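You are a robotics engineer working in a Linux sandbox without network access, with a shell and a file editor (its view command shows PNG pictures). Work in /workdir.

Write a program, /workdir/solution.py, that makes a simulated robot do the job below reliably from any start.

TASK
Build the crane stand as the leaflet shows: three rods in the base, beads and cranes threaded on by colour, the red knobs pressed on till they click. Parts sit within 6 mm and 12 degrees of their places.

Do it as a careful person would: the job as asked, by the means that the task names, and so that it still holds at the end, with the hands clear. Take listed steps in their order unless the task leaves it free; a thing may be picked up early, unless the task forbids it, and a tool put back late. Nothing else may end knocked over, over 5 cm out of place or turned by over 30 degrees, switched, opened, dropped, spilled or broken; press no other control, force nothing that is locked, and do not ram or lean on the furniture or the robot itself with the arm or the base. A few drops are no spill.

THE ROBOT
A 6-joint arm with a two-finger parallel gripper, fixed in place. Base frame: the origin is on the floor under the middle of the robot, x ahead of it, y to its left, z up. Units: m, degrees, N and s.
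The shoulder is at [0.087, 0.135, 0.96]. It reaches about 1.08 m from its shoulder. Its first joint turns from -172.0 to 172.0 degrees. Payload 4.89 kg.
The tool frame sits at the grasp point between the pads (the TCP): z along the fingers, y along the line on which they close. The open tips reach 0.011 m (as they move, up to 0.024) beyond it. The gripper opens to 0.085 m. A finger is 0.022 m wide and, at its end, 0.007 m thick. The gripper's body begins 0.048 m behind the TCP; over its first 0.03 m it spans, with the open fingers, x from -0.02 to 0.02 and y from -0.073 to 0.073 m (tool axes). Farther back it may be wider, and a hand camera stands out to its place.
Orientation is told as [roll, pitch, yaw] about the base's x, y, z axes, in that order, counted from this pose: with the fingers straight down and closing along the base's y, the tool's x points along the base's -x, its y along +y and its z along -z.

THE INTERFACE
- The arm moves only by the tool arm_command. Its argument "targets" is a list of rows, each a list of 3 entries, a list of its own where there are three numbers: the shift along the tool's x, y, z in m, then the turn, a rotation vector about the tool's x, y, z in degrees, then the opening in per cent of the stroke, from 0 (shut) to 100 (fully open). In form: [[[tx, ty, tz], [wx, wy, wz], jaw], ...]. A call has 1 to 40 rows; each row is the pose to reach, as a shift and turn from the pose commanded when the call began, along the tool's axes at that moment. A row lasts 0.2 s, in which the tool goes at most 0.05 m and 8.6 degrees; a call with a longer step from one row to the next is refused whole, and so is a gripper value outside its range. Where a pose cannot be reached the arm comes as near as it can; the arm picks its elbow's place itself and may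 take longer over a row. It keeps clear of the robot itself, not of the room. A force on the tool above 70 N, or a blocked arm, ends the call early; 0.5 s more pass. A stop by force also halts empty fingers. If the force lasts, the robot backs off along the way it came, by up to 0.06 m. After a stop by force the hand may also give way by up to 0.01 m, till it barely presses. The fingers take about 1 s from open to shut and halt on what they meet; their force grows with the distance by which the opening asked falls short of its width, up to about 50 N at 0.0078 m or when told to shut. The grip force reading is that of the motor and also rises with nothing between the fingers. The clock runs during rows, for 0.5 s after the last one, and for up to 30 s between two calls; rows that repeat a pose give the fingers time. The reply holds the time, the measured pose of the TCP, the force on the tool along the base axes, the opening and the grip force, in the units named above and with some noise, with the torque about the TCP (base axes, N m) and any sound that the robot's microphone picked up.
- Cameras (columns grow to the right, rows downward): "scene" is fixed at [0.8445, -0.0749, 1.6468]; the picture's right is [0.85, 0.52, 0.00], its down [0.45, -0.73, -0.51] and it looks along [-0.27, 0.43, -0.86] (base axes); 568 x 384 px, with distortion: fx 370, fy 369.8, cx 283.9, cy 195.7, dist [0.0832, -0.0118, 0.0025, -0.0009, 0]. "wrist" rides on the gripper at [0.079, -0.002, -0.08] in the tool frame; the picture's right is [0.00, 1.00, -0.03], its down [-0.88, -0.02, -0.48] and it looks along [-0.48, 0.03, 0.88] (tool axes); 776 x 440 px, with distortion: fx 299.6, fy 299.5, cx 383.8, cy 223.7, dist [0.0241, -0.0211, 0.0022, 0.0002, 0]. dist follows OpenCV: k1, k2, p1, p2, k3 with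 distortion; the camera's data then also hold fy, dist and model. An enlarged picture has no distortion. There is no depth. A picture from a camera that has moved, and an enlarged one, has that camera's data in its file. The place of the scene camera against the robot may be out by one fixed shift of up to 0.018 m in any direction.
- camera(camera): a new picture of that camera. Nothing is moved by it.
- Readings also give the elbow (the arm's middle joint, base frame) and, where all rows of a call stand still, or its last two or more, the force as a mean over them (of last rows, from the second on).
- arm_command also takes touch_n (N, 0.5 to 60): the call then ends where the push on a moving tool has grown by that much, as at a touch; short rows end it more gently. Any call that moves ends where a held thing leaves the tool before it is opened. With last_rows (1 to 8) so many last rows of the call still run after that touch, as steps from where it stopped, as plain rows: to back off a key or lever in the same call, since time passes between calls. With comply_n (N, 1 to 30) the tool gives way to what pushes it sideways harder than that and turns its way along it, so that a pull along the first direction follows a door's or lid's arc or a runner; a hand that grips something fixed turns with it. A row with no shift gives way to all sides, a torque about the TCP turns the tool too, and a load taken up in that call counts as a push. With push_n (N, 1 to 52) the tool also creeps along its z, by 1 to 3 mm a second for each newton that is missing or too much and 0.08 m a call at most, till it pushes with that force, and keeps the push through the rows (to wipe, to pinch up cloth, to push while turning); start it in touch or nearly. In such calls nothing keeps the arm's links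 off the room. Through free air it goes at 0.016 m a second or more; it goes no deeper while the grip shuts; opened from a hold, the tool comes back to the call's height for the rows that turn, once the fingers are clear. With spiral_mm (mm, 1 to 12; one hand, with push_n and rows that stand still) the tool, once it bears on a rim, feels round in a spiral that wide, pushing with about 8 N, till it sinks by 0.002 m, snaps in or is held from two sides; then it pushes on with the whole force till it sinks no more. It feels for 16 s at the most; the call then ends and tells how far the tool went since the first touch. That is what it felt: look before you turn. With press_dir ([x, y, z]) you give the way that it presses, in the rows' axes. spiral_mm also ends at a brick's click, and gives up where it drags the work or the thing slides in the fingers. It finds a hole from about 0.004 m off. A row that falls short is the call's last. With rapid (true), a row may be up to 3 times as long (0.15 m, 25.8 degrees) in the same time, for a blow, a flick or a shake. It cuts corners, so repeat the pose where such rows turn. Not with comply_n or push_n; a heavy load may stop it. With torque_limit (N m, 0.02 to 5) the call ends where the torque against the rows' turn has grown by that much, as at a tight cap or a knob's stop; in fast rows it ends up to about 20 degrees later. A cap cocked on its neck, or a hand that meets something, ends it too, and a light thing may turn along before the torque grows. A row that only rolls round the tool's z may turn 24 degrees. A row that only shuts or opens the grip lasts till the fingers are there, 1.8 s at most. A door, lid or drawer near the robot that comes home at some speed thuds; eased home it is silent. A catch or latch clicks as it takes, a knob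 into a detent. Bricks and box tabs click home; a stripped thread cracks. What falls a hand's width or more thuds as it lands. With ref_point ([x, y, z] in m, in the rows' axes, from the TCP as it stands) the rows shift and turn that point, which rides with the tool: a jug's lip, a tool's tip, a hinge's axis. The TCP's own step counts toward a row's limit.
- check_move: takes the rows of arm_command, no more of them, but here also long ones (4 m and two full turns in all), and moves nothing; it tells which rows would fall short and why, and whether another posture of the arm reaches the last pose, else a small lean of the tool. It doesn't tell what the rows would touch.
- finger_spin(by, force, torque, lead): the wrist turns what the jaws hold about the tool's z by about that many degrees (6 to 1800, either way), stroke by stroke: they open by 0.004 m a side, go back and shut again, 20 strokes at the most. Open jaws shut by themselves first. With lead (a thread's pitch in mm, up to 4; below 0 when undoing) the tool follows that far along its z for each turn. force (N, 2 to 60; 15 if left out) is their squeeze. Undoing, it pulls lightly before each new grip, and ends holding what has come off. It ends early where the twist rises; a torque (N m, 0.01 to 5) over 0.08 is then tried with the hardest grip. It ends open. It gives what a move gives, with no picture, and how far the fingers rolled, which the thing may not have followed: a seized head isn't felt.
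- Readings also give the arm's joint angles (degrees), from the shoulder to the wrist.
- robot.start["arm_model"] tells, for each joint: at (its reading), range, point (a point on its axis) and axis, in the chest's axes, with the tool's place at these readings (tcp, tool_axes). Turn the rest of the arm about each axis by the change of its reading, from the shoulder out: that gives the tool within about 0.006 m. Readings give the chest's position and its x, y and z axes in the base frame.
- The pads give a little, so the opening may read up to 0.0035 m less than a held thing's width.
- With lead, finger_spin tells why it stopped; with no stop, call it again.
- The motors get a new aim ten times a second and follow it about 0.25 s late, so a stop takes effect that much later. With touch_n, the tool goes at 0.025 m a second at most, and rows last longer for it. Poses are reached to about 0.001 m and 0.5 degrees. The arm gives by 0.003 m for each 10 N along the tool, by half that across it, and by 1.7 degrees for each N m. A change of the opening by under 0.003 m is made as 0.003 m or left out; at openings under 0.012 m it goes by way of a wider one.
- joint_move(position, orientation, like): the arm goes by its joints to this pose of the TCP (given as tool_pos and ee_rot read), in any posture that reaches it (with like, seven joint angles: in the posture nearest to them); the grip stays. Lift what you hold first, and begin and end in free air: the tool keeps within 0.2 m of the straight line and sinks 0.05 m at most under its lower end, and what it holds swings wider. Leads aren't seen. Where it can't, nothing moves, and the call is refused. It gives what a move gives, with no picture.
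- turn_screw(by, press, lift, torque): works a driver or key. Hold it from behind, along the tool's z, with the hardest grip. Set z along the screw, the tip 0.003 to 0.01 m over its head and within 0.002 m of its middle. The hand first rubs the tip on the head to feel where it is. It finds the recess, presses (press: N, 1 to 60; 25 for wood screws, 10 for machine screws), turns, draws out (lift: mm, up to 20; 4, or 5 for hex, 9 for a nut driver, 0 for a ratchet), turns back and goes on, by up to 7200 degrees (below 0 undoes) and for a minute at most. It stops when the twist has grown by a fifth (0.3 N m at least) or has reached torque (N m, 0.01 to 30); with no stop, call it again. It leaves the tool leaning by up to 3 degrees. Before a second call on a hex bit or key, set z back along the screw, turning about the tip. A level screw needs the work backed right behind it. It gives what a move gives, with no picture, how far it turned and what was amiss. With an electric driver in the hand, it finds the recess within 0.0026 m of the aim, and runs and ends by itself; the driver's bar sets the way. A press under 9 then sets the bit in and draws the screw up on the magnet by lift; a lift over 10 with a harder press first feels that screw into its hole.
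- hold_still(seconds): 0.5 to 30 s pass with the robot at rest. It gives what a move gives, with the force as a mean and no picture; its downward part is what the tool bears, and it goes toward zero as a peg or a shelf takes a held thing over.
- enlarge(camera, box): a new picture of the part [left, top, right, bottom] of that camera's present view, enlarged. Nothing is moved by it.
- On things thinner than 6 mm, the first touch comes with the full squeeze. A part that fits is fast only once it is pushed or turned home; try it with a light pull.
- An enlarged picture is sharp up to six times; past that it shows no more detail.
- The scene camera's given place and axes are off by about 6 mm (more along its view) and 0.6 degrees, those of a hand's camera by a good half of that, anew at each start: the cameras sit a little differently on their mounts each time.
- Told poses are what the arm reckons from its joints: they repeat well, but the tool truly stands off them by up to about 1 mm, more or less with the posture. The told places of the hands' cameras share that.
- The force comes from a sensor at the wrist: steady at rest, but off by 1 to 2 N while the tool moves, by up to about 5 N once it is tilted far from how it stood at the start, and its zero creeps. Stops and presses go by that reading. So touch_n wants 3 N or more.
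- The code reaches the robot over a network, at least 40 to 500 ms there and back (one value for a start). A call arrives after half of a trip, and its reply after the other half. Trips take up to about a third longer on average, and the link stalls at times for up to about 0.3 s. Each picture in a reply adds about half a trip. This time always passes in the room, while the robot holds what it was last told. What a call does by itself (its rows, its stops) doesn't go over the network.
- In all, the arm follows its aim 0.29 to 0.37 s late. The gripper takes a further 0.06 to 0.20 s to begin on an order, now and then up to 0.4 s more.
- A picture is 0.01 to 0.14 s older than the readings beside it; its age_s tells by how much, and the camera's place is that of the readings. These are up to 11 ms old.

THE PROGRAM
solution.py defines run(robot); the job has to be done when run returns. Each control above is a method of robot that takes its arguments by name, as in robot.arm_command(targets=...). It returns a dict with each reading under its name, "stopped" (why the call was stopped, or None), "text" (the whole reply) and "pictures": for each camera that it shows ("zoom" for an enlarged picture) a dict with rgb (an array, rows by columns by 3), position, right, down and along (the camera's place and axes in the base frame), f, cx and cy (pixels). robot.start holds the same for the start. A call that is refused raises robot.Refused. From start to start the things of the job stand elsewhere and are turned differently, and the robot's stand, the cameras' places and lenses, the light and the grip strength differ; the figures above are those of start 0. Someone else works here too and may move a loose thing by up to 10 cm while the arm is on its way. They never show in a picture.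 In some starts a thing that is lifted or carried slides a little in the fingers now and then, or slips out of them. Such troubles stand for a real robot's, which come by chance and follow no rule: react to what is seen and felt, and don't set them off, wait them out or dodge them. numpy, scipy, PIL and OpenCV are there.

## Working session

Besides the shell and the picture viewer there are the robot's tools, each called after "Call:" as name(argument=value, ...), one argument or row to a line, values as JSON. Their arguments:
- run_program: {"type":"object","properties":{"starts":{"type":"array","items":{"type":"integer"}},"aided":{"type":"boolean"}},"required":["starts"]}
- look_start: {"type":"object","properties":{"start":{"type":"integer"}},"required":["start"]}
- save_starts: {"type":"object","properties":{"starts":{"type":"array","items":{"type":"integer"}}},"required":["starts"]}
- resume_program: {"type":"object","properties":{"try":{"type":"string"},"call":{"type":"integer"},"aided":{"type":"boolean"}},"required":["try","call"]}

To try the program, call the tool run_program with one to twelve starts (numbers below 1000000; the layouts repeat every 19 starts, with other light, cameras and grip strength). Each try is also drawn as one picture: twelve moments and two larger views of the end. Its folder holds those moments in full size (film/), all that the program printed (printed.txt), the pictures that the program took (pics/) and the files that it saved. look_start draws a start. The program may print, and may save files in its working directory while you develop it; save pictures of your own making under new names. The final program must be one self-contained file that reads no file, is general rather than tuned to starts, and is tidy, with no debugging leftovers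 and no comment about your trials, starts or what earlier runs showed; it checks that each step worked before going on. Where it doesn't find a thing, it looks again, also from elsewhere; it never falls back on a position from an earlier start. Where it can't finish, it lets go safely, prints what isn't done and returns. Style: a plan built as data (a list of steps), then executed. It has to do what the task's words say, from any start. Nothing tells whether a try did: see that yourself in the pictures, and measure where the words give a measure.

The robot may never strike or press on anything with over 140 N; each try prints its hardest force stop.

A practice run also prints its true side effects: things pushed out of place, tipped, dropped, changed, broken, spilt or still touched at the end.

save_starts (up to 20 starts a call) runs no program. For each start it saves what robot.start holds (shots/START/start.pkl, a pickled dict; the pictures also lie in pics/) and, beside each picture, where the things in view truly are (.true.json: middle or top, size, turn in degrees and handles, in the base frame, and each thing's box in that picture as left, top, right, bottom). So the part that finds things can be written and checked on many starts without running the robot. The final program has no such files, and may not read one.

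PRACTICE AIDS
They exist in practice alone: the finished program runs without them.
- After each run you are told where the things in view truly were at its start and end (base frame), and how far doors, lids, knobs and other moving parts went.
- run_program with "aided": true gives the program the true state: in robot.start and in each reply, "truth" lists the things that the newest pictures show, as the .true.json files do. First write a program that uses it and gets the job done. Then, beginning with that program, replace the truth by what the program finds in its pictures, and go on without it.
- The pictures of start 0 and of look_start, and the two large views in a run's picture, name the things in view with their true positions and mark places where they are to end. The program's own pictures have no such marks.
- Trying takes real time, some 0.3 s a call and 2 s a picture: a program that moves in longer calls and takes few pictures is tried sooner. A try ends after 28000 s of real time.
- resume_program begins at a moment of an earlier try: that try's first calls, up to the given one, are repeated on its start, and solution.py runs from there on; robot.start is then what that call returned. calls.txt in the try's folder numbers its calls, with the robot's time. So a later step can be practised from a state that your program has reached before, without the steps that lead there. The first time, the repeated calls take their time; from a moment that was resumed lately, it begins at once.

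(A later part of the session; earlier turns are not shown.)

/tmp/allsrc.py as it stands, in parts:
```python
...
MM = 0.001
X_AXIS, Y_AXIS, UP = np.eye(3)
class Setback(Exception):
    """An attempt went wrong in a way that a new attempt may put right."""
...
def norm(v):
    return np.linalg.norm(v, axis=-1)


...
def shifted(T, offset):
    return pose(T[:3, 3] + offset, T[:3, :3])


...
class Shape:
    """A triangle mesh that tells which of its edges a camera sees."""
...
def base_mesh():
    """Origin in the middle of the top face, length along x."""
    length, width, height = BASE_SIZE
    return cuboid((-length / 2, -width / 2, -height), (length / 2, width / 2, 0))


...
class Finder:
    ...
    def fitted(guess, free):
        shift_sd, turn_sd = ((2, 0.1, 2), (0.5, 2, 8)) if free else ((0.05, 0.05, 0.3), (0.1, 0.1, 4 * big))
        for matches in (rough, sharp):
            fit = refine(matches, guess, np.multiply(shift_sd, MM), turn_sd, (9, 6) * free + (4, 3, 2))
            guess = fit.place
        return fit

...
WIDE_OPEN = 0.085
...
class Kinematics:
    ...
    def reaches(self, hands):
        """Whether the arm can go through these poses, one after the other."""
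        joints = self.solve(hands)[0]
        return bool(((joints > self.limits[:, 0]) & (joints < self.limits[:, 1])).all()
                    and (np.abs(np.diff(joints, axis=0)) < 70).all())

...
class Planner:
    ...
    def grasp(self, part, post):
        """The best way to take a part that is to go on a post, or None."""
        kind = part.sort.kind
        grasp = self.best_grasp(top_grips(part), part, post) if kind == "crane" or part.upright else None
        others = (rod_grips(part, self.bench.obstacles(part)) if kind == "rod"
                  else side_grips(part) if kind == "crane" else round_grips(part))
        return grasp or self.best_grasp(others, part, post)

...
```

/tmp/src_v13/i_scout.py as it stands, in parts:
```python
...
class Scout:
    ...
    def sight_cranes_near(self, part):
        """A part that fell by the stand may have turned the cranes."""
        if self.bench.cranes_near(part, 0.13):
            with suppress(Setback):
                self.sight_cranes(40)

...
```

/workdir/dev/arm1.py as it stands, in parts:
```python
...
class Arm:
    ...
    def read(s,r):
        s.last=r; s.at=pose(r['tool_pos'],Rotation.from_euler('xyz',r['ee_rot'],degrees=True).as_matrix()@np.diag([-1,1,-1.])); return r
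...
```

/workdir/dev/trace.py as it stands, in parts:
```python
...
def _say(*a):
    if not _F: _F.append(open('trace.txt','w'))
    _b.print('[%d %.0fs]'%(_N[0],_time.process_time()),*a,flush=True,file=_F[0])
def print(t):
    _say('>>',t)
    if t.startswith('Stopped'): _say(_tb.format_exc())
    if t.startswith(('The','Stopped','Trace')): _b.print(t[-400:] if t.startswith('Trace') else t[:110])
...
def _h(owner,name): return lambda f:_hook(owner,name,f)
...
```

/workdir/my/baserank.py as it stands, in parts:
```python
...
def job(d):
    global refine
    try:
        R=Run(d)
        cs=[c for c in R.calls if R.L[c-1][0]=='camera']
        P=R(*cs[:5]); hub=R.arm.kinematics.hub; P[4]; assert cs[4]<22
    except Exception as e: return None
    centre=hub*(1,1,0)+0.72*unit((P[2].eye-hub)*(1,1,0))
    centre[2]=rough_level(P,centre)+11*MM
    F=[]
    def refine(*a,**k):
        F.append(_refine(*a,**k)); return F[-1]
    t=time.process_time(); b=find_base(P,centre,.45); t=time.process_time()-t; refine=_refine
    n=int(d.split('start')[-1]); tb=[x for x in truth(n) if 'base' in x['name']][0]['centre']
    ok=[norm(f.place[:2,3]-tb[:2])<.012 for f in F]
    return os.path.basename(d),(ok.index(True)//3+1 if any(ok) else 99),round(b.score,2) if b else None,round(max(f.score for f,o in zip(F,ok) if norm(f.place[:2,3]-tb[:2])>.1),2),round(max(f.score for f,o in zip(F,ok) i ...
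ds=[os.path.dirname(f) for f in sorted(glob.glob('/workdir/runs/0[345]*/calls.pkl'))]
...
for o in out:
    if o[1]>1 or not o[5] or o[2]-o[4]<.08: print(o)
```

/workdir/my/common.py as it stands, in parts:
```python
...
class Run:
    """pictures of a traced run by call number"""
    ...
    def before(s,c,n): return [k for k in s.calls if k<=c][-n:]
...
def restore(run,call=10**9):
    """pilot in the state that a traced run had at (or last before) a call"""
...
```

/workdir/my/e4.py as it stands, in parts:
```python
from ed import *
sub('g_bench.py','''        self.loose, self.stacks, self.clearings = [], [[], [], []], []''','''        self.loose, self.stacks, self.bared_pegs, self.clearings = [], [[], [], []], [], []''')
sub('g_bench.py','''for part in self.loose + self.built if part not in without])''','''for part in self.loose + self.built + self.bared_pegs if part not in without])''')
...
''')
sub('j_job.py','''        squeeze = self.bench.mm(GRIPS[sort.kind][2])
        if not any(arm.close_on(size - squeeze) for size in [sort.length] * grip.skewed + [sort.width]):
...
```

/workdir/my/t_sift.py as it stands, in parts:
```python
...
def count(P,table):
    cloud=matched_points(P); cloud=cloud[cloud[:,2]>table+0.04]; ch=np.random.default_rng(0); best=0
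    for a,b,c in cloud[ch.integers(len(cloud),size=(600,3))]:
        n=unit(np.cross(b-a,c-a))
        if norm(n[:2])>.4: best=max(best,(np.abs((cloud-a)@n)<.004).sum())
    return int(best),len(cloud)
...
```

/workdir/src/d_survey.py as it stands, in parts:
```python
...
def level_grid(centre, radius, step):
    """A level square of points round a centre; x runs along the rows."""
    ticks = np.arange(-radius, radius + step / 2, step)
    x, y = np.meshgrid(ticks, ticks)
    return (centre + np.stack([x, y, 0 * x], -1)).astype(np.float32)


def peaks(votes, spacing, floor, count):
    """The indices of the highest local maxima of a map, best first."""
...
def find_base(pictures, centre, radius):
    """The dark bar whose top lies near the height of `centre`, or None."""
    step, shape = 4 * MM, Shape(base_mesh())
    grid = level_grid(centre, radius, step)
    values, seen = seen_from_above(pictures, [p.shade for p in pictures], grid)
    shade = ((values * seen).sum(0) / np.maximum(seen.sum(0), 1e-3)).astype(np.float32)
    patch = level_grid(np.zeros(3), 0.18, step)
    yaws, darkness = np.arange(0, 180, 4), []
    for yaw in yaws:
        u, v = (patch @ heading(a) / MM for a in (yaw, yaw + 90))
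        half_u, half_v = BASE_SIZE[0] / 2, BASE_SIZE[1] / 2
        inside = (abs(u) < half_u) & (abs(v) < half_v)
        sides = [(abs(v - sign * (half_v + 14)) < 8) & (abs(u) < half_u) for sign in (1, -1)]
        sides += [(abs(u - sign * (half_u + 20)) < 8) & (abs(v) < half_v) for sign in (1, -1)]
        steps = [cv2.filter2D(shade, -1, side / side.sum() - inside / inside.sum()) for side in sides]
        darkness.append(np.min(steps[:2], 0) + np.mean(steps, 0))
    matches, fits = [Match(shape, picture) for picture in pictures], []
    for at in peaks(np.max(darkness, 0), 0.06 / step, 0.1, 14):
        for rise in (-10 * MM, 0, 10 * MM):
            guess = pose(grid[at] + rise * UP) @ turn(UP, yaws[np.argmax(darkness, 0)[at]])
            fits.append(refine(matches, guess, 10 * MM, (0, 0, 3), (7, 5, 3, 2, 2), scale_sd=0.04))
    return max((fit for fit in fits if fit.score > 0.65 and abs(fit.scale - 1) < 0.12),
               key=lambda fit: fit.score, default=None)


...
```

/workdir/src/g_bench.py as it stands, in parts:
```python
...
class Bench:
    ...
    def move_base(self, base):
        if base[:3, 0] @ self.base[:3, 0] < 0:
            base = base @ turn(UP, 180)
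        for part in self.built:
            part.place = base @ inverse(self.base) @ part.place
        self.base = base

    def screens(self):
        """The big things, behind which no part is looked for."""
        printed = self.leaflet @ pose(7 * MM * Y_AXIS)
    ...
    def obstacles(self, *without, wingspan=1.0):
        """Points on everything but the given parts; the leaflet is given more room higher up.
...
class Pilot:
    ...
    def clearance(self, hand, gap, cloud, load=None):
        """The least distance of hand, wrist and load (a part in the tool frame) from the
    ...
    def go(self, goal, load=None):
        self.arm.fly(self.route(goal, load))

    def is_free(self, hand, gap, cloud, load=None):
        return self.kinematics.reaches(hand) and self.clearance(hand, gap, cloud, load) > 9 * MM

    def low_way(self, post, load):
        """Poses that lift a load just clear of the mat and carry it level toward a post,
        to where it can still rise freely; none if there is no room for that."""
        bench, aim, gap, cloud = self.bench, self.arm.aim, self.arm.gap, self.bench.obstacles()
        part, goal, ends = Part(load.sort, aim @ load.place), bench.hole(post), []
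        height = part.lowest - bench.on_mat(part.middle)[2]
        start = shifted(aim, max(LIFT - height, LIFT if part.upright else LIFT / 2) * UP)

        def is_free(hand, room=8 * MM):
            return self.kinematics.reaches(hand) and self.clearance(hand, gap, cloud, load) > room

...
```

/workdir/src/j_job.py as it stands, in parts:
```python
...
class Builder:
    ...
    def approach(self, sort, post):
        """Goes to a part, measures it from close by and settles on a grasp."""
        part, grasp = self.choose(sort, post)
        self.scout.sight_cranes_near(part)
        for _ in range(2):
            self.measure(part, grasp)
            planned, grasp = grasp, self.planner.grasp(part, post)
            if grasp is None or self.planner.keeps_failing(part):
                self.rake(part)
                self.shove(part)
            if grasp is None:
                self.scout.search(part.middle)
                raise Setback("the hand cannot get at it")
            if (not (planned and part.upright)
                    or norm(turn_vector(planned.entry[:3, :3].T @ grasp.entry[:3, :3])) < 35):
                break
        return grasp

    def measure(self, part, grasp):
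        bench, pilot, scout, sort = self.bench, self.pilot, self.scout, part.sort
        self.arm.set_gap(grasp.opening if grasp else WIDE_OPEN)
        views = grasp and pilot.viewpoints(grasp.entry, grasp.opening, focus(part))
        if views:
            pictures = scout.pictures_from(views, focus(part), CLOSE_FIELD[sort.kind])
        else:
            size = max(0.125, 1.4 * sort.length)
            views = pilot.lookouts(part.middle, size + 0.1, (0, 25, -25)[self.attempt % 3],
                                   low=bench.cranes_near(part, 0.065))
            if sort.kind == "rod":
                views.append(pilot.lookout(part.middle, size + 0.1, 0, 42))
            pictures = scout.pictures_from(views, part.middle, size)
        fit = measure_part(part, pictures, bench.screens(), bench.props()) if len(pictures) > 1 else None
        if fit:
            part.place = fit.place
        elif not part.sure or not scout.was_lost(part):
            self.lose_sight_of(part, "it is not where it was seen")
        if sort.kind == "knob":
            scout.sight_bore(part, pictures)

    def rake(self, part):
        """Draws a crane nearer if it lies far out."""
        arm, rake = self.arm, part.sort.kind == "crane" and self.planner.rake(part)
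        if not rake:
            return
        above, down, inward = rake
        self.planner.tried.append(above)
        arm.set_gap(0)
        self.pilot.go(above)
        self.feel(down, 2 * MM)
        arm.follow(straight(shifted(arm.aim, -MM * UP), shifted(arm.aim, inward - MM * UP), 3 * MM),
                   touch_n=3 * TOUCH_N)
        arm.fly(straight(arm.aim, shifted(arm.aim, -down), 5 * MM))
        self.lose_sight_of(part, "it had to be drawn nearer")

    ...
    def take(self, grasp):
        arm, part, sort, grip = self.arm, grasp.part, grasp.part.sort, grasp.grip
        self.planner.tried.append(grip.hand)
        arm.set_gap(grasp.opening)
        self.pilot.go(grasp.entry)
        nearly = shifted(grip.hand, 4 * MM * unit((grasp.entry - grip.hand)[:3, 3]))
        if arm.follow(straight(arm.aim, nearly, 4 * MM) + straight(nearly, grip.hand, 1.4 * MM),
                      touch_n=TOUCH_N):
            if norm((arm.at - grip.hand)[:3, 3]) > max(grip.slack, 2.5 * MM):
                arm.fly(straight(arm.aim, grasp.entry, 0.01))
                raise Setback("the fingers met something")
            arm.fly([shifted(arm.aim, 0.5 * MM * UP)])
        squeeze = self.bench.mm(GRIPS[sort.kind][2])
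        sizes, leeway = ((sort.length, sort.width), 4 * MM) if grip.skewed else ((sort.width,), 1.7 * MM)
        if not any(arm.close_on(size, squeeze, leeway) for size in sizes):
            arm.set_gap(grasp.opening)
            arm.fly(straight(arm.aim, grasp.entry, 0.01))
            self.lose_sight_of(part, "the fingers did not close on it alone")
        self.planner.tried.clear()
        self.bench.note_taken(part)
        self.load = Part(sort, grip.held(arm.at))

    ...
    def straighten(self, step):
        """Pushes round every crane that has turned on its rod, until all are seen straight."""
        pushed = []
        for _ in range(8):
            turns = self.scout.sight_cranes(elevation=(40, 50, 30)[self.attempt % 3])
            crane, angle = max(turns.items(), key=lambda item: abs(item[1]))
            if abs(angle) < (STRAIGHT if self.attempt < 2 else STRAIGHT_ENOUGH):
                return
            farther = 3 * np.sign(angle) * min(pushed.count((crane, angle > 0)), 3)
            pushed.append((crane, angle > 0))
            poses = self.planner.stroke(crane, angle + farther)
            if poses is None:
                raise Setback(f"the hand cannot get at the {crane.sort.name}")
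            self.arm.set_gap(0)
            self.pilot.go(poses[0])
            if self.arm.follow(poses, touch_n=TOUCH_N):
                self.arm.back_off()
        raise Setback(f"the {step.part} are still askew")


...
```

```bash
cd /workdir && sed -n 96,182p src/i_scout.py; sed -n 236,340p src/i_scout.py; cat dev/trace.py
```

```text
    def is_other_crane(self, part, pictures):
        """Whether a sighting shows a crane of another colour, to judge by its place or else its hue."""
        if part.sort.kind != "crane":
            return False
        hue, sorts = hue_of(part, pictures), list(filter(self.unbuilt, self.bench.sorts_of("crane")))
        there = [other.sort for other in self.bench.loose
                 if other.sort in sorts and other.sure and overlap(other, part)]
        return min(there or sorts, key=lambda sort: abs(wrap(sort.hue - hue))) is not part.sort

    def register(self, pictures, centre, radius, sorts, fallen=False):
        """Notes the parts in the pictures; clear new sightings displace the others."""
        bench = self.bench
        rises = np.linspace(bench.table, bench.base[2, 3], 4) - centre[2] if fallen else (0,)
        for sort in filter(self.unbuilt, sorts):
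            screens = bench.screens() + [(part.sort.shape, part.place) for part in bench.loose
                                         if part.sort.kind == "crane" != sort.kind]
            older = sorted(self.known(sort), key=lambda part: -norm(part.middle - centre))
            expected = [part for part in older if norm(part.middle - centre) < radius
                        and all(picture.shows(part.middle)[0] for picture in pictures)]
            seen = []
            finder = Finder(sort, pictures, centre, radius, screens, bench.props())
            for fit in finder.find(expected, rises, fallen):
                part = Part(sort, fit.place, fit.evidence > CLEAR_EVIDENCE)
                if not bench.may_be_loose(part) or self.is_other_crane(part, pictures):
                    continue
                part.sure |= any(other.sure for other in older if overlap(other, part))
                older = [other for other in older if not overlap(other, part)]
                seen += [part] if part.sure or not self.was_lost(part) else []
            for part in expected:
                part.sure = False
            kept = sorted(seen + older, key=lambda part: not part.sure)[:self.unbuilt(sort)]
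            bench.loose = [part for part in bench.loose if part.sort is not sort] + kept
        bench.extent = np.vstack([bench.extent] + [part.middle for part in bench.loose if part.sure])

    def search(self, point):
        """Looks closely at the table round a point, each time from other sides."""
        bench, centre = self.bench, self.bench.on_mat(point)
        visits = sum(norm(centre - other) < 0.05 for other in self.searched)
        self.searched.append(centre)
        self.arm.set_gap(WIDE_OPEN)
        low = visits % 2 and bench.over_base(centre, 60)
        views = self.pilot.lookouts(centre, (0.4, 0.32)[visits % 2], (0, 25, -25)[visits % 3], low)
        pictures = self.pictures_from(views, centre, 0.35)
        if len(pictures) > 1:
            sorts = bench.sorts_of("crane", "rod", "bead", "knob")
            self.register(pictures, centre, 0.22, sorts + bench.sorts_of("ring", "peg"))
            self.register(pictures, centre, 0.22, self.missing(sorts), fallen=True)

    def missing(self, sorts):
        return [sort for sort in sorts
                if sum(part.sure for part in self.known(sort)) < self.unbuilt(sort)]

    def search_for(self, sorts, point, most):
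        """Searches at the point, at unsure sightings and ever farther off until none is missing."""
        bench, hub = self.bench, self.arm.kinematics.hub * (1, 1, 0)
        ahead = bearing(bench.base[:3, 3] - hub)
        places = [hub + radius * heading(ahead + side) for radius, step in ((0.62, 20), (0.86, 16))
                  for side in np.arange(-3, 4) * step]
        places += [bench.hole(post) for post in (0, 0, 2, 2) if len(bench.stacks[0]) > 2]
        places = [point] + sorted(places, key=lambda place: norm((place - point)[:2]))
        first = len(self.searched)
        while self.missing(sorts) and places and len(self.searched) < first + most:
            hints = [part.middle for sort in self.missing(sorts) for part in self.known(sort)
                     if not part.sure and all(norm((part.middle - other)[:2]) > 0.08
                                              for other in [point] + self.searched[first:])]
            self.search(hints[0] if hints and len(self.searched) > first else places.pop(0))

    def take_stock(self, overview):
        bench, centre = self.bench, self.bench.on_mat(self.bench.base[:3, 3])
        self.learn_hues(overview, centre, 0.65)
        self.register(overview, centre, 0.65, bench.sorts_of("crane", "knob", "bead", "ring"))
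        for kinds in (("rod", "bead", "knob", "ring"), ("crane",)):
            middles = [part.middle for part in bench.loose if part.sort.kind in kinds]
            self.search_for(bench.sorts_of(*kinds[:3]), np.mean(middles or [centre], 0), 5)
        things = np.vstack([apply(bench.base, bench.base_skin)]
                           + [apply(part.place, part.sort.skin) for part in bench.loose])
        bench.clearings = find_clearings(overview, centre, things)

    def find_base_again(self, load=None):
        bench = self.bench
        middle = bench.base[:3, 3]
        views = [self.pilot.lookout(middle, 0.46, side, 66) for side in (-40, 0, 40)]
        pictures = self.pictures_from(views, middle, 0.55, load)
        fit = find_base(pictures, middle, 0.35) if len(pictures) > 1 else None
        if fit:
            bench.move_base(shifted(fit.place, (middle[2] - fit.place[2, 3]) * UP))
        return fit is not None
        for stack, pictures in zip(bench.stacks, self.view_posts(range(3), (-22, 22), elevation)):
            for crane in [part for part in stack[::-1] if part.sort.kind == "crane"]:
                if not self.sees_in_place(crane, pictures):
                    self.find_base_again()
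                    raise Setback(f"the {crane.sort.name} is not seen in its place")
                turns[crane] = wrap(bearing(bench.base[:3, 0]) - bearing(crane.place[:3, 0]))
        return turns

    def sight_cranes_near(self, part):
        """A part that fell by the stand may have turned the cranes."""
        if self.bench.cranes_near(part, 0.13):
            with suppress(Setback):
                self.sight_cranes(40)

    def sight_post(self, post, pictures):
        """Measures where the next part goes in; False if that is not seen where expected."""
        bench, stack = self.bench, self.bench.stacks[post]
        entry = bench.entry(post)
        if not stack:
            fit = measure_shape(Shape(hole_mesh(), bench.scale), None, pose(entry), pictures, 8 * MM)
            if fit.worst > FAIR_FIT:
                bench.base = shifted(bench.base, fit.place[:3, 3] - entry)
            return fit.worst > FAIR_FIT
        rod, reach = stack[0], np.array([6, 6, 1.5]) * MM
        bare = (entry - bench.seat(bench.sorts["bead"], post))[2]
        if bare < 0.02:
            crane = self.fit_in_place(stack[-1], pictures)
            if crane is None:
                return False
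            top = apply(crane.place, stack[-1].sort.length * UP)
            entry, reach = top + bare * rod.place[:3, 2], np.full(3, 1.5 * MM)
        fit = measure_tip(pose(entry, rod.place[:3, :3]), min(bare / MM - 2, 30), pictures, reach)
        if fit.worst > FAIR_FIT:
            entry = fit.place[:3, 3]
        elif bare >= 0.02:
            return False
        axis = unit(entry - rod.place[:3, 3])
        rod.place = pose(entry - rod.sort.length * axis, swing(UP, axis))
        return True

    def sight_load(self, load):
        """Measures how the part sits in the fingers, where it may have slid."""
        picture = self.eye.take(apply(self.arm.at @ load.place, 0.015 * UP),
                                0.075 if load.sort.kind in ("rod", "crane") else 0.055)
        load.place = fit_in_hand(load, picture)
        if load.sort.kind == "knob":
            find_bore(load, picture.in_frame(picture.hand))

    def sight_bore(self, knob, pictures):
        """Learns which end of a knob is bored: from these pictures, else from a look at an end."""
        side = wrap(2 * (bearing(knob.place[:3, 2]) - bearing(self.arm.kinematics.hub - knob.middle))) / 2
        ends = (picture for end in (0, 180) for picture in self.pictures_from(
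            [self.pilot.lookout(knob.middle, 0.22, side + end, 42)], knob.middle, 0.125))
        return any(find_bore(knob, picture) for picture in itertools.chain(pictures, ends))

    def note_touch(self, rod, sunk):
        """The foot of a held rod met the base when it was thought to be sunk this far.
        That tells how far it is along the camera's line of sight."""
        foot = rod.place[:3, 3]
        ray = foot - self.eye.mount[:3, 3]
        rod.place = swung_to(rod, foot + ray * sunk / (self.arm.at[2, :3] @ ray))




# ======== dev tracing
import time as _time, pickle as _pickle, traceback as _tb
np.set_printoptions(precision=2, suppress=True, linewidth=200)
_T0=_time.time(); _N=[0]; _LOG=[]; _PICS=[]; _STATE={}
import builtins as _b
_F=[]
def _say(*a):
    if not _F: _F.append(open('trace.txt','w'))
    _b.print('[%d %.0fs]'%(_N[0],_time.process_time()),*a,flush=True,file=_F[0])
def print(t):
    _say('>>',t)
    if t.startswith('Stopped'): _say(_tb.format_exc())
    if t.startswith(('The','Stopped','Trace')): _b.print(t[-400:] if t.startswith('Trace') else t[:110])
def _d(A,B): return '%s %s'%((A-B)[:3,3]*1000,turn_vector(A[:3,:3]@B[:3,:3].T))
def _fit(f): return 'None' if f is None else 'score %.2f/%.2f at %s lean %.1f yaw %.1f'%(f.score,f.worst,f.place[:3,3]*1000,angle_between(f.place[:3,2],UP),bearing(f.place[:3,0]))
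def _overlay(name,shape,place,pictures):
    ims=[]
    for p in pictures:
        im=p.rgb[:,:,::-1].copy(); m=Match(shape,p); m.lay(place)
        for q in m.pixels: cv2.circle(im,tuple(np.round(q*16).astype(int)),14,(255,0,255),-1,cv2.LINE_AA,4)
        ims.append(im)
    if ims: cv2.imwrite('ov_%03d_%s.jpg'%(_N[0],name.replace(' ','_')),np.hstack([i[:440] for i in ims]),[1,88])
def _hook(owner,name,after):
    old=owner[name] if isinstance(owner,dict) else getattr(owner,name)
    def new(*a,**k):
        g=after(*a,**k); next(g); r=old(*a,**k)
        try: g.send(r)
        except StopIteration: pass
        return r
    owner.__setitem__(name,new) if isinstance(owner,dict) else setattr(owner,name,new)
def _h(owner,name): return lambda f:_hook(owner,name,f)
@_h(globals(),'fit_pads')
def _(*p):
    f=yield; _say('pads',_fit(f),turn_vector(f.place[:3,:3]))
@_h(globals(),'find_base')
def _(p,*a):
    f=yield; _say('base',_fit(f),f and f.scale)
@_h(globals(),'measure_part')
def _(part,pictures,*a):
    f=yield; _say('  measure',part.sort.name,_fit(f),'moved',f and (Part(part.sort,f.place).middle-part.middle)*1000)
    _overlay('m_'+part.sort.name,part.sort.shape,f.place if f else part.place,pictures)
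@_h(globals(),'find_bore')
def _(k,p):
    o=k.place; r=yield
    if not k.upright or o is not k.place: _say('    bore',r,'FLIP'*(o is not k.place))
@_h(globals(),'measure_shape')
def _(shape,hue,guess,pictures,reach):
    f=yield; _say('    shape',_fit(f),'moved',(f.place-guess)[:3,3]*1000); _overlay('shape',shape,f.place,pictures)
@_h(Scout,'fit_in_place')
def _(s,part,pictures,*a):
    old=part.place; r=yield; f=r or _STATE['fit']; _say('  inplace',part.sort.name,r is not None,'%.2f/%.2f'%(f.score,f.worst),_d(f.place,old)); _overlay('in_'+part.sort.name,part.sort.shape,f.place,pictures)
@_h(Eye,'take')
def _(s,*a):
    p=yield; _PICS[:]=[p]
@_h(globals(),'refine')
def _(*a,**k):
    _STATE['fit']=yield; _STATE.setdefault('all',[]).append(_STATE['fit'])
@_h(globals(),'fit_in_hand')
def _(load,picture):
    _STATE['all']=[]; L=load.place; r=yield; ax=L[:3,2]; F=np.array([np.cross(Y_AXIS,ax),Y_AXIS,ax]); d=F@(r-L)[:3,3]*1000
    _say('  load','NONE' if r is L else 'SLID' if norm(d)>1.5 else 'kept',load.sort.name,'%.2f'%max(f.score for f in _STATE['all']),d,F@turn_vector(r[:3,:3]@L[:3,:3].T)); _overlay('load',load.sort.shape,picture.hand@r,[picture])
@_h(Builder,'set_down')
def _(s,*a):
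    yield; p=s.bench.loose[-1]; _say('  set down',p.sort.name,p.middle*1000,'lean %.0f'%angle_between(p.place[:3,2],UP),'height %.1f'%((p.lowest-s.bench.table)*1000))
@_h(Planner,'stroke')
def _(s,crane,angle):
    r=yield; _say('  stroke',crane.sort.name,'%.1f'%angle,r and (len(r),s.kinematics.solve(r[8])[0][0].round()))
@_h(Planner,'shove')
def _(s,p):
    r=yield; _say('>>  shove',p.sort.name,apply(inverse(s.bench.base),p.middle)*1000,r and 'lean %d by %s'%(angle_between(r.hand[:3,2],-UP),(r.end-r.start)[:3,3]@s.bench.base[:3,:3]*1000))
@_h(Planner,'rake')
def _(s,p):
    r=yield; _say('>>  rake',p.sort.name,p.middle*1000,r and 'lean %d'%(angle_between(r[0][:3,2],-UP)))
@_h(Scout,'read_colours')
def _(s):
    _say('colours',(yield))
@_h(Scout,'register')
def _(s,pictures,centre,*a,**k):
    yield; _say('register',centre,' '.join('%s%d%s'%(k[:3],len(s.known(v)),'*'*sum(not p.upright for p in s.known(v))+'?'*sum(not p.sure for p in s.known(v) if k!='peg')) for k,v in s.bench.sorts.items() if s.unbuilt(v) and k not in('peg','ring')))
    ims=[]
    for p in pictures[:3]:
        im=p.rgb[:440,:,::-1].copy()
        for part in s.bench.loose:
            m=Match(part.sort.shape,p); m.lay(part.place,120)
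            for q in m.pixels: im[min(int(q[1]+.5),439),int(q[0]+.5)]=(255,0,255)
        ims.append(im)
    cv2.imwrite('ov_%03d_reg.jpg'%_N[0],np.hstack(ims),[1,92])
@_h(Builder,'do')
def _(s,step):
    _say('STEP',step); yield
@_h(Builder,'take')
def _(s,g):
    h=g.grip.hand; _say('  take cost %.0f tilt %.0f skew %.0f open %.1f'%(g.cost,angle_between(h[:3,2],-UP)*np.sign(h[2,0]+1e-9),g.grip.skewed,g.opening*1000),'aside' if g.aside is not None else '','in',(g.entry-h)[:3,3].round(3)*1000,'q',s.arm.kinematics.solve(h)[0][0].round()); yield
    _say('  taken gap %.2f width %.2f'%(s.arm.gap*1000,g.part.sort.width*1000))
@_h(Pilot,'low_way')
def _(s,post,load):
    r=yield; _say('  low way',len(r),r and (r[-1]-s.arm.aim)[:3,3]*1000,'grip',s.arm.squeeze)
@_h(Builder,'lower')
def _(s,st,post,*a):
    r=yield; _say('  lower',r,a[0],'drop %.1f'%(st.drop*1000),'vs seat',((s.arm.at@s.load.place)[:3,3]-s.bench.seat(s.load.sort,post))*1000,'F',s.arm.force,'q',s.arm.kinematics.solve(s.arm.at)[0][0].round())
_STATES={}
def _dump(s):
    B=s.bench; f=lambda ps:[(p.sort.name,p.place,p.sure) for p in ps]
    _STATES[_N[0]]=(B.base,B.scale,B.leaflet,f(B.loose),[f(x) for x in B.stacks],B.clearings,B.extent,s.pilot.eye.mount,s.arm.aim,s.arm.gap)
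    _pickle.dump(_STATES,open('states.pkl','wb'))
@_h(Builder,'choose')
def _(s,*a):
    _dump(s); yield
@_h(Scout,'register')
def _(s,*a,**k):
    yield; _dump(s)
class _Robot:
    def __init__(s,r): s.r=r; s.start=r.start; s.Refused=r.Refused
    def __getattr__(s,name):
        def call(**k):
            _N[0]+=1; r=getattr(s.r,name)(**k)
            e={a:b for a,b in r.items() if a not in('pictures','text')}
            e['pictures']={c:{a:b for a,b in p.items() if a!='rgb'} for c,p in r.get('pictures',{}).items()}
            _LOG.append((name,k,e))
            if r.get('stopped') or r.get('heard'): _say('    !',(r.get('stopped') or '')[:70],r.get('heard'),np.array(r.get('force')),np.array(r.get('tool_pos'))*1000)
            return r
        return call
_run=run
def run(robot):
    _R=_Robot(robot)
    try: _run(_R)
    except Exception: print(_tb.format_exc())
    _say('END real %.0f s'%(_time.time()-_T0),_LOG[-1][2].get('clock'))
    if type(robot).__name__!='Replay': _pickle.dump((_R.start,_LOG),open('calls.pkl','wb'))
```

```bash
cd /workdir && cp -r src /tmp/src_v14 && python - <<'E'
def sub(p,old,new,n=1):
    p='src/'+p; s=open(p).read(); assert s.count(old)==n,(p,old,s.count(old)); open(p,'w').write(s.replace(old,new))
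sub('g_bench.py','''    def is_free(self, hand, gap, cloud, load=None):
        return self.kinematics.reaches(hand) and self.clearance(hand, gap, cloud, load) > 9 * MM
''','''    def is_free(self, hand, gap, cloud, load=None):
        return self.kinematics.reaches(hand) and self.clearance(hand, gap, cloud, load) > 9 * MM

    def set_gap(self, gap):
        """Opens or shuts the empty fingers; the hand first rises to where they have room for that."""
        arm, cloud = self.arm, self.bench.obstacles()
        gaps = np.linspace(arm.opening, gap, int(abs(gap - arm.opening) / (4 * MM)) + 1)[1:]
        rise = next((rise for rise in np.arange(0, 0.2, 0.02)
                     if all(self.is_free(shifted(arm.aim, rise * UP), width, cloud) for width in gaps)), 0)
        if rise:
            self.go(shifted(arm.aim, rise * UP))
        arm.set_gap(gap)
''')
sub('g_bench.py','''        self.base = base

    def screens''','''        self.base = base
        self.loose = list(filter(self.may_be_loose, self.loose))

    def screens''')
sub('i_scout.py','self.arm.set_gap(WIDE_OPEN)','self.pilot.set_gap(WIDE_OPEN)')
sub('i_scout.py','find_base(pictures, middle, 0.35)','find_base(pictures, middle, 0.16)')
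sub('j_job.py','self.arm.set_gap(grasp.opening if grasp else WIDE_OPEN)','pilot.set_gap(grasp.opening if grasp else WIDE_OPEN)')
sub('j_job.py','        arm.set_gap(0)\n','        self.pilot.set_gap(0)\n',3)
sub('j_job.py','self.arm.set_gap(0)','self.pilot.set_gap(0)')
sub('j_job.py','''        arm.set_gap(grasp.opening)
        self.pilot.go(grasp.entry)''','''        self.pilot.set_gap(grasp.opening)
        self.pilot.go(grasp.entry)''')
sub('j_job.py','''        self.scout.sight_cranes_near(part)
''','''        self.scout.sight_cranes_near(part)
        if part not in self.bench.loose:
            raise Setback("what was seen belongs to the stand")
''')
sub('d_survey.py','''    """The dark bar whose top lies near the height of `centre`, or None."""
    step, shape = 4 * MM, Shape(base_mesh())
    grid = level_grid(centre, radius, step)''','''    """The dark bar whose top lies within a radius of `centre` and near its height, or None.
    The leaflet shows dark bars too, so many are fitted."""
    step, half_length, shape = 4 * MM, 0.18, Shape(base_mesh())
    grid = level_grid(centre, radius + half_length, step)''')
sub('d_survey.py','patch = level_grid(np.zeros(3), 0.18, step)','patch = level_grid(np.zeros(3), half_length, step)')
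sub('d_survey.py','peaks(np.max(darkness, 0), 0.06 / step, 0.1, 14)','peaks(np.max(darkness, 0) * (norm(grid - centre) < radius), 0.06 / step, 0.1, 14)')
E
cat >> dev/trace.py <<'E'
@_h(Pilot,'set_gap')
def _(s,gap):
    z=s.arm.aim[2,3]; o=s.arm.opening; yield
    if s.arm.aim[2,3]-z>.01: _say('  rose for gap %.0f -> %.0f by %.0f'%(o*1000,gap*1000,(s.arm.aim[2,3]-z)*1000))
E
awk 'length>108' src/*.py; ./build.sh; grep -n "^class Part" -B2 -A12 src/*.py | cut -c1-140
sed -i 's/,round(t,1)$/,round(t,1),round(float(norm(centre[:2]-tb[:2])),2)/; s/if o\[1\]>1 or/if o[1]>4 or o[7]>.3 or/' my/baserank.py; OMP_NUM_THREADS=1 OPENBLAS_NUM_THREADS=1 timeout 500 python my/baserank.py 2>&1 | head -20
cat > my/g98.py <<'E'
exec(open('/workdir/my/common.py').read())
P=restore('054_start2098',70); P.arm.opening=P.arm.gap
print(P.arm.aim[:3,3],P.arm.gap,[round(P.clearance(P.arm.aim,g,P.bench.obstacles())*1000,1) for g in np.linspace(.012,.085,8)])
P.arm.fly=lambda poses: print('fly',[(p[:3,3]*1000).round().tolist() for p in poses]); P.arm.set_gap=lambda g: print('gap',g)
t=time.time(); P.set_gap(.085); print(time.time()-t)
for run,call in (('054_start2098',104),('054_start2098',154)):
    R=Run(run); B=restore(run,call-1).bench; f=find_base(R(*R.before(call,3)),B.base[:3,3],.16); print(f.score,f.place[:3,3]*1000)
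    n=[p.sort.name for p in B.loose]; B.move_base(f.place); print(len(n),len(B.loose))
import re
for d in sorted(glob.glob('/workdir/runs/0[45]*/trace.txt')):
    for m in list(re.finditer(r'\[(\d+) \d+s\] base (.*)',open(d).read()))[1:2]:
        run=d.split('/')[-2]
        if int(m[1])<70: continue
        R=Run(run); B=restore(run,int(m[1])).bench; f=find_base(R(*R.before(int(m[1]),3)),B.base[:3,3]+(.07,.07,0),.16); print(run,m[2][:50],'|',f and (f.score,f.place[:3,3]*1000))
E
python my/g98.py
```

```text
2718 solution.py
src/e_parts.py-54-
src/e_parts.py-55-@dataclass(eq=False)
src/e_parts.py:56:class Part:
src/e_parts.py-57-    """A part and its place; one that is not sure may be a trick of the eye."""
src/e_parts.py-58-    sort: Sort
src/e_parts.py-59-    place: np.ndarray
src/e_parts.py-60-    sure: bool = True
src/e_parts.py-61-
src/e_parts.py-62-    @property
src/e_parts.py-63-    def middle(self):
src/e_parts.py-64-        return apply(self.place, self.sort.length / 2 * UP)
src/e_parts.py-65-
src/e_parts.py-66-    @property
src/e_parts.py-67-    def lowest(self):
src/e_parts.py-68-        return apply(self.place, self.sort.shape.vertices)[:, 2].min()
62 right 62 ranks [3, 3, 3, 3, 3, 3, 3, 3, 3, 3] min score 0.84 max far decoy 0.75 max near 0.9 time 2.9
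[0.47 0.56 0.88] 0.012 [np.float64(10.7), np.float64(5.5), np.float64(0.3), np.float64(0.0), np.float64(0.0), np.float64(0.0), np.float64(0.7), np.float64(5.9)]
fly [[470.0, 560.0, 897.0], [470.0, 560.0, 917.0], [470.0, 560.0, 917.0]]
gap 0.085
0.03558778762817383
0.9717314 [586.86 451.52 769.21]
27 26
0.98395026 [586.87 451.51 769.42]
25 25
040_start2037 score 0.74/0.67 at [241.55 647.08 778.23] lean 0.0 | (np.float32(0.73878455), array([241.54, 647.09, 778.25]))
040_start2047 score 0.72/0.60 at [661.4  363.01 773.51] lean 0.0 | (np.float32(0.723946), array([661.46, 363.03, 773.25]))
054_start2098 score 0.97/0.94 at [586.85 451.53 769.31] lean 0.0 | (np.float32(0.9717314), array([586.86, 451.52, 769.21]))
```

```bash
cd /workdir && cat >> my/baserank.py <<'E'
print([(o[0][-4:],round(float(o[2]),2),round(float(o[3]),2)) for o in sorted(out,key=lambda o:o[2]-o[3])[:6]],'farthest',max(o[7] for o in out))
E
OMP_NUM_THREADS=1 OPENBLAS_NUM_THREADS=1 timeout 500 python my/baserank.py 2>&1 | tail -2
```

```text
62 right 62 ranks [3, 3, 3, 3, 3, 3, 3, 3, 3, 3] min score 0.84 max far decoy 0.75 max near 0.9 time 2.8
[('2076', 0.86, 0.69), ('2046', 0.95, 0.75), ('2102', 0.92, 0.7), ('2080', 0.94, 0.7), ('2103', 0.92, 0.67), ('2058', 0.98, 0.72)] farthest 0.24
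```

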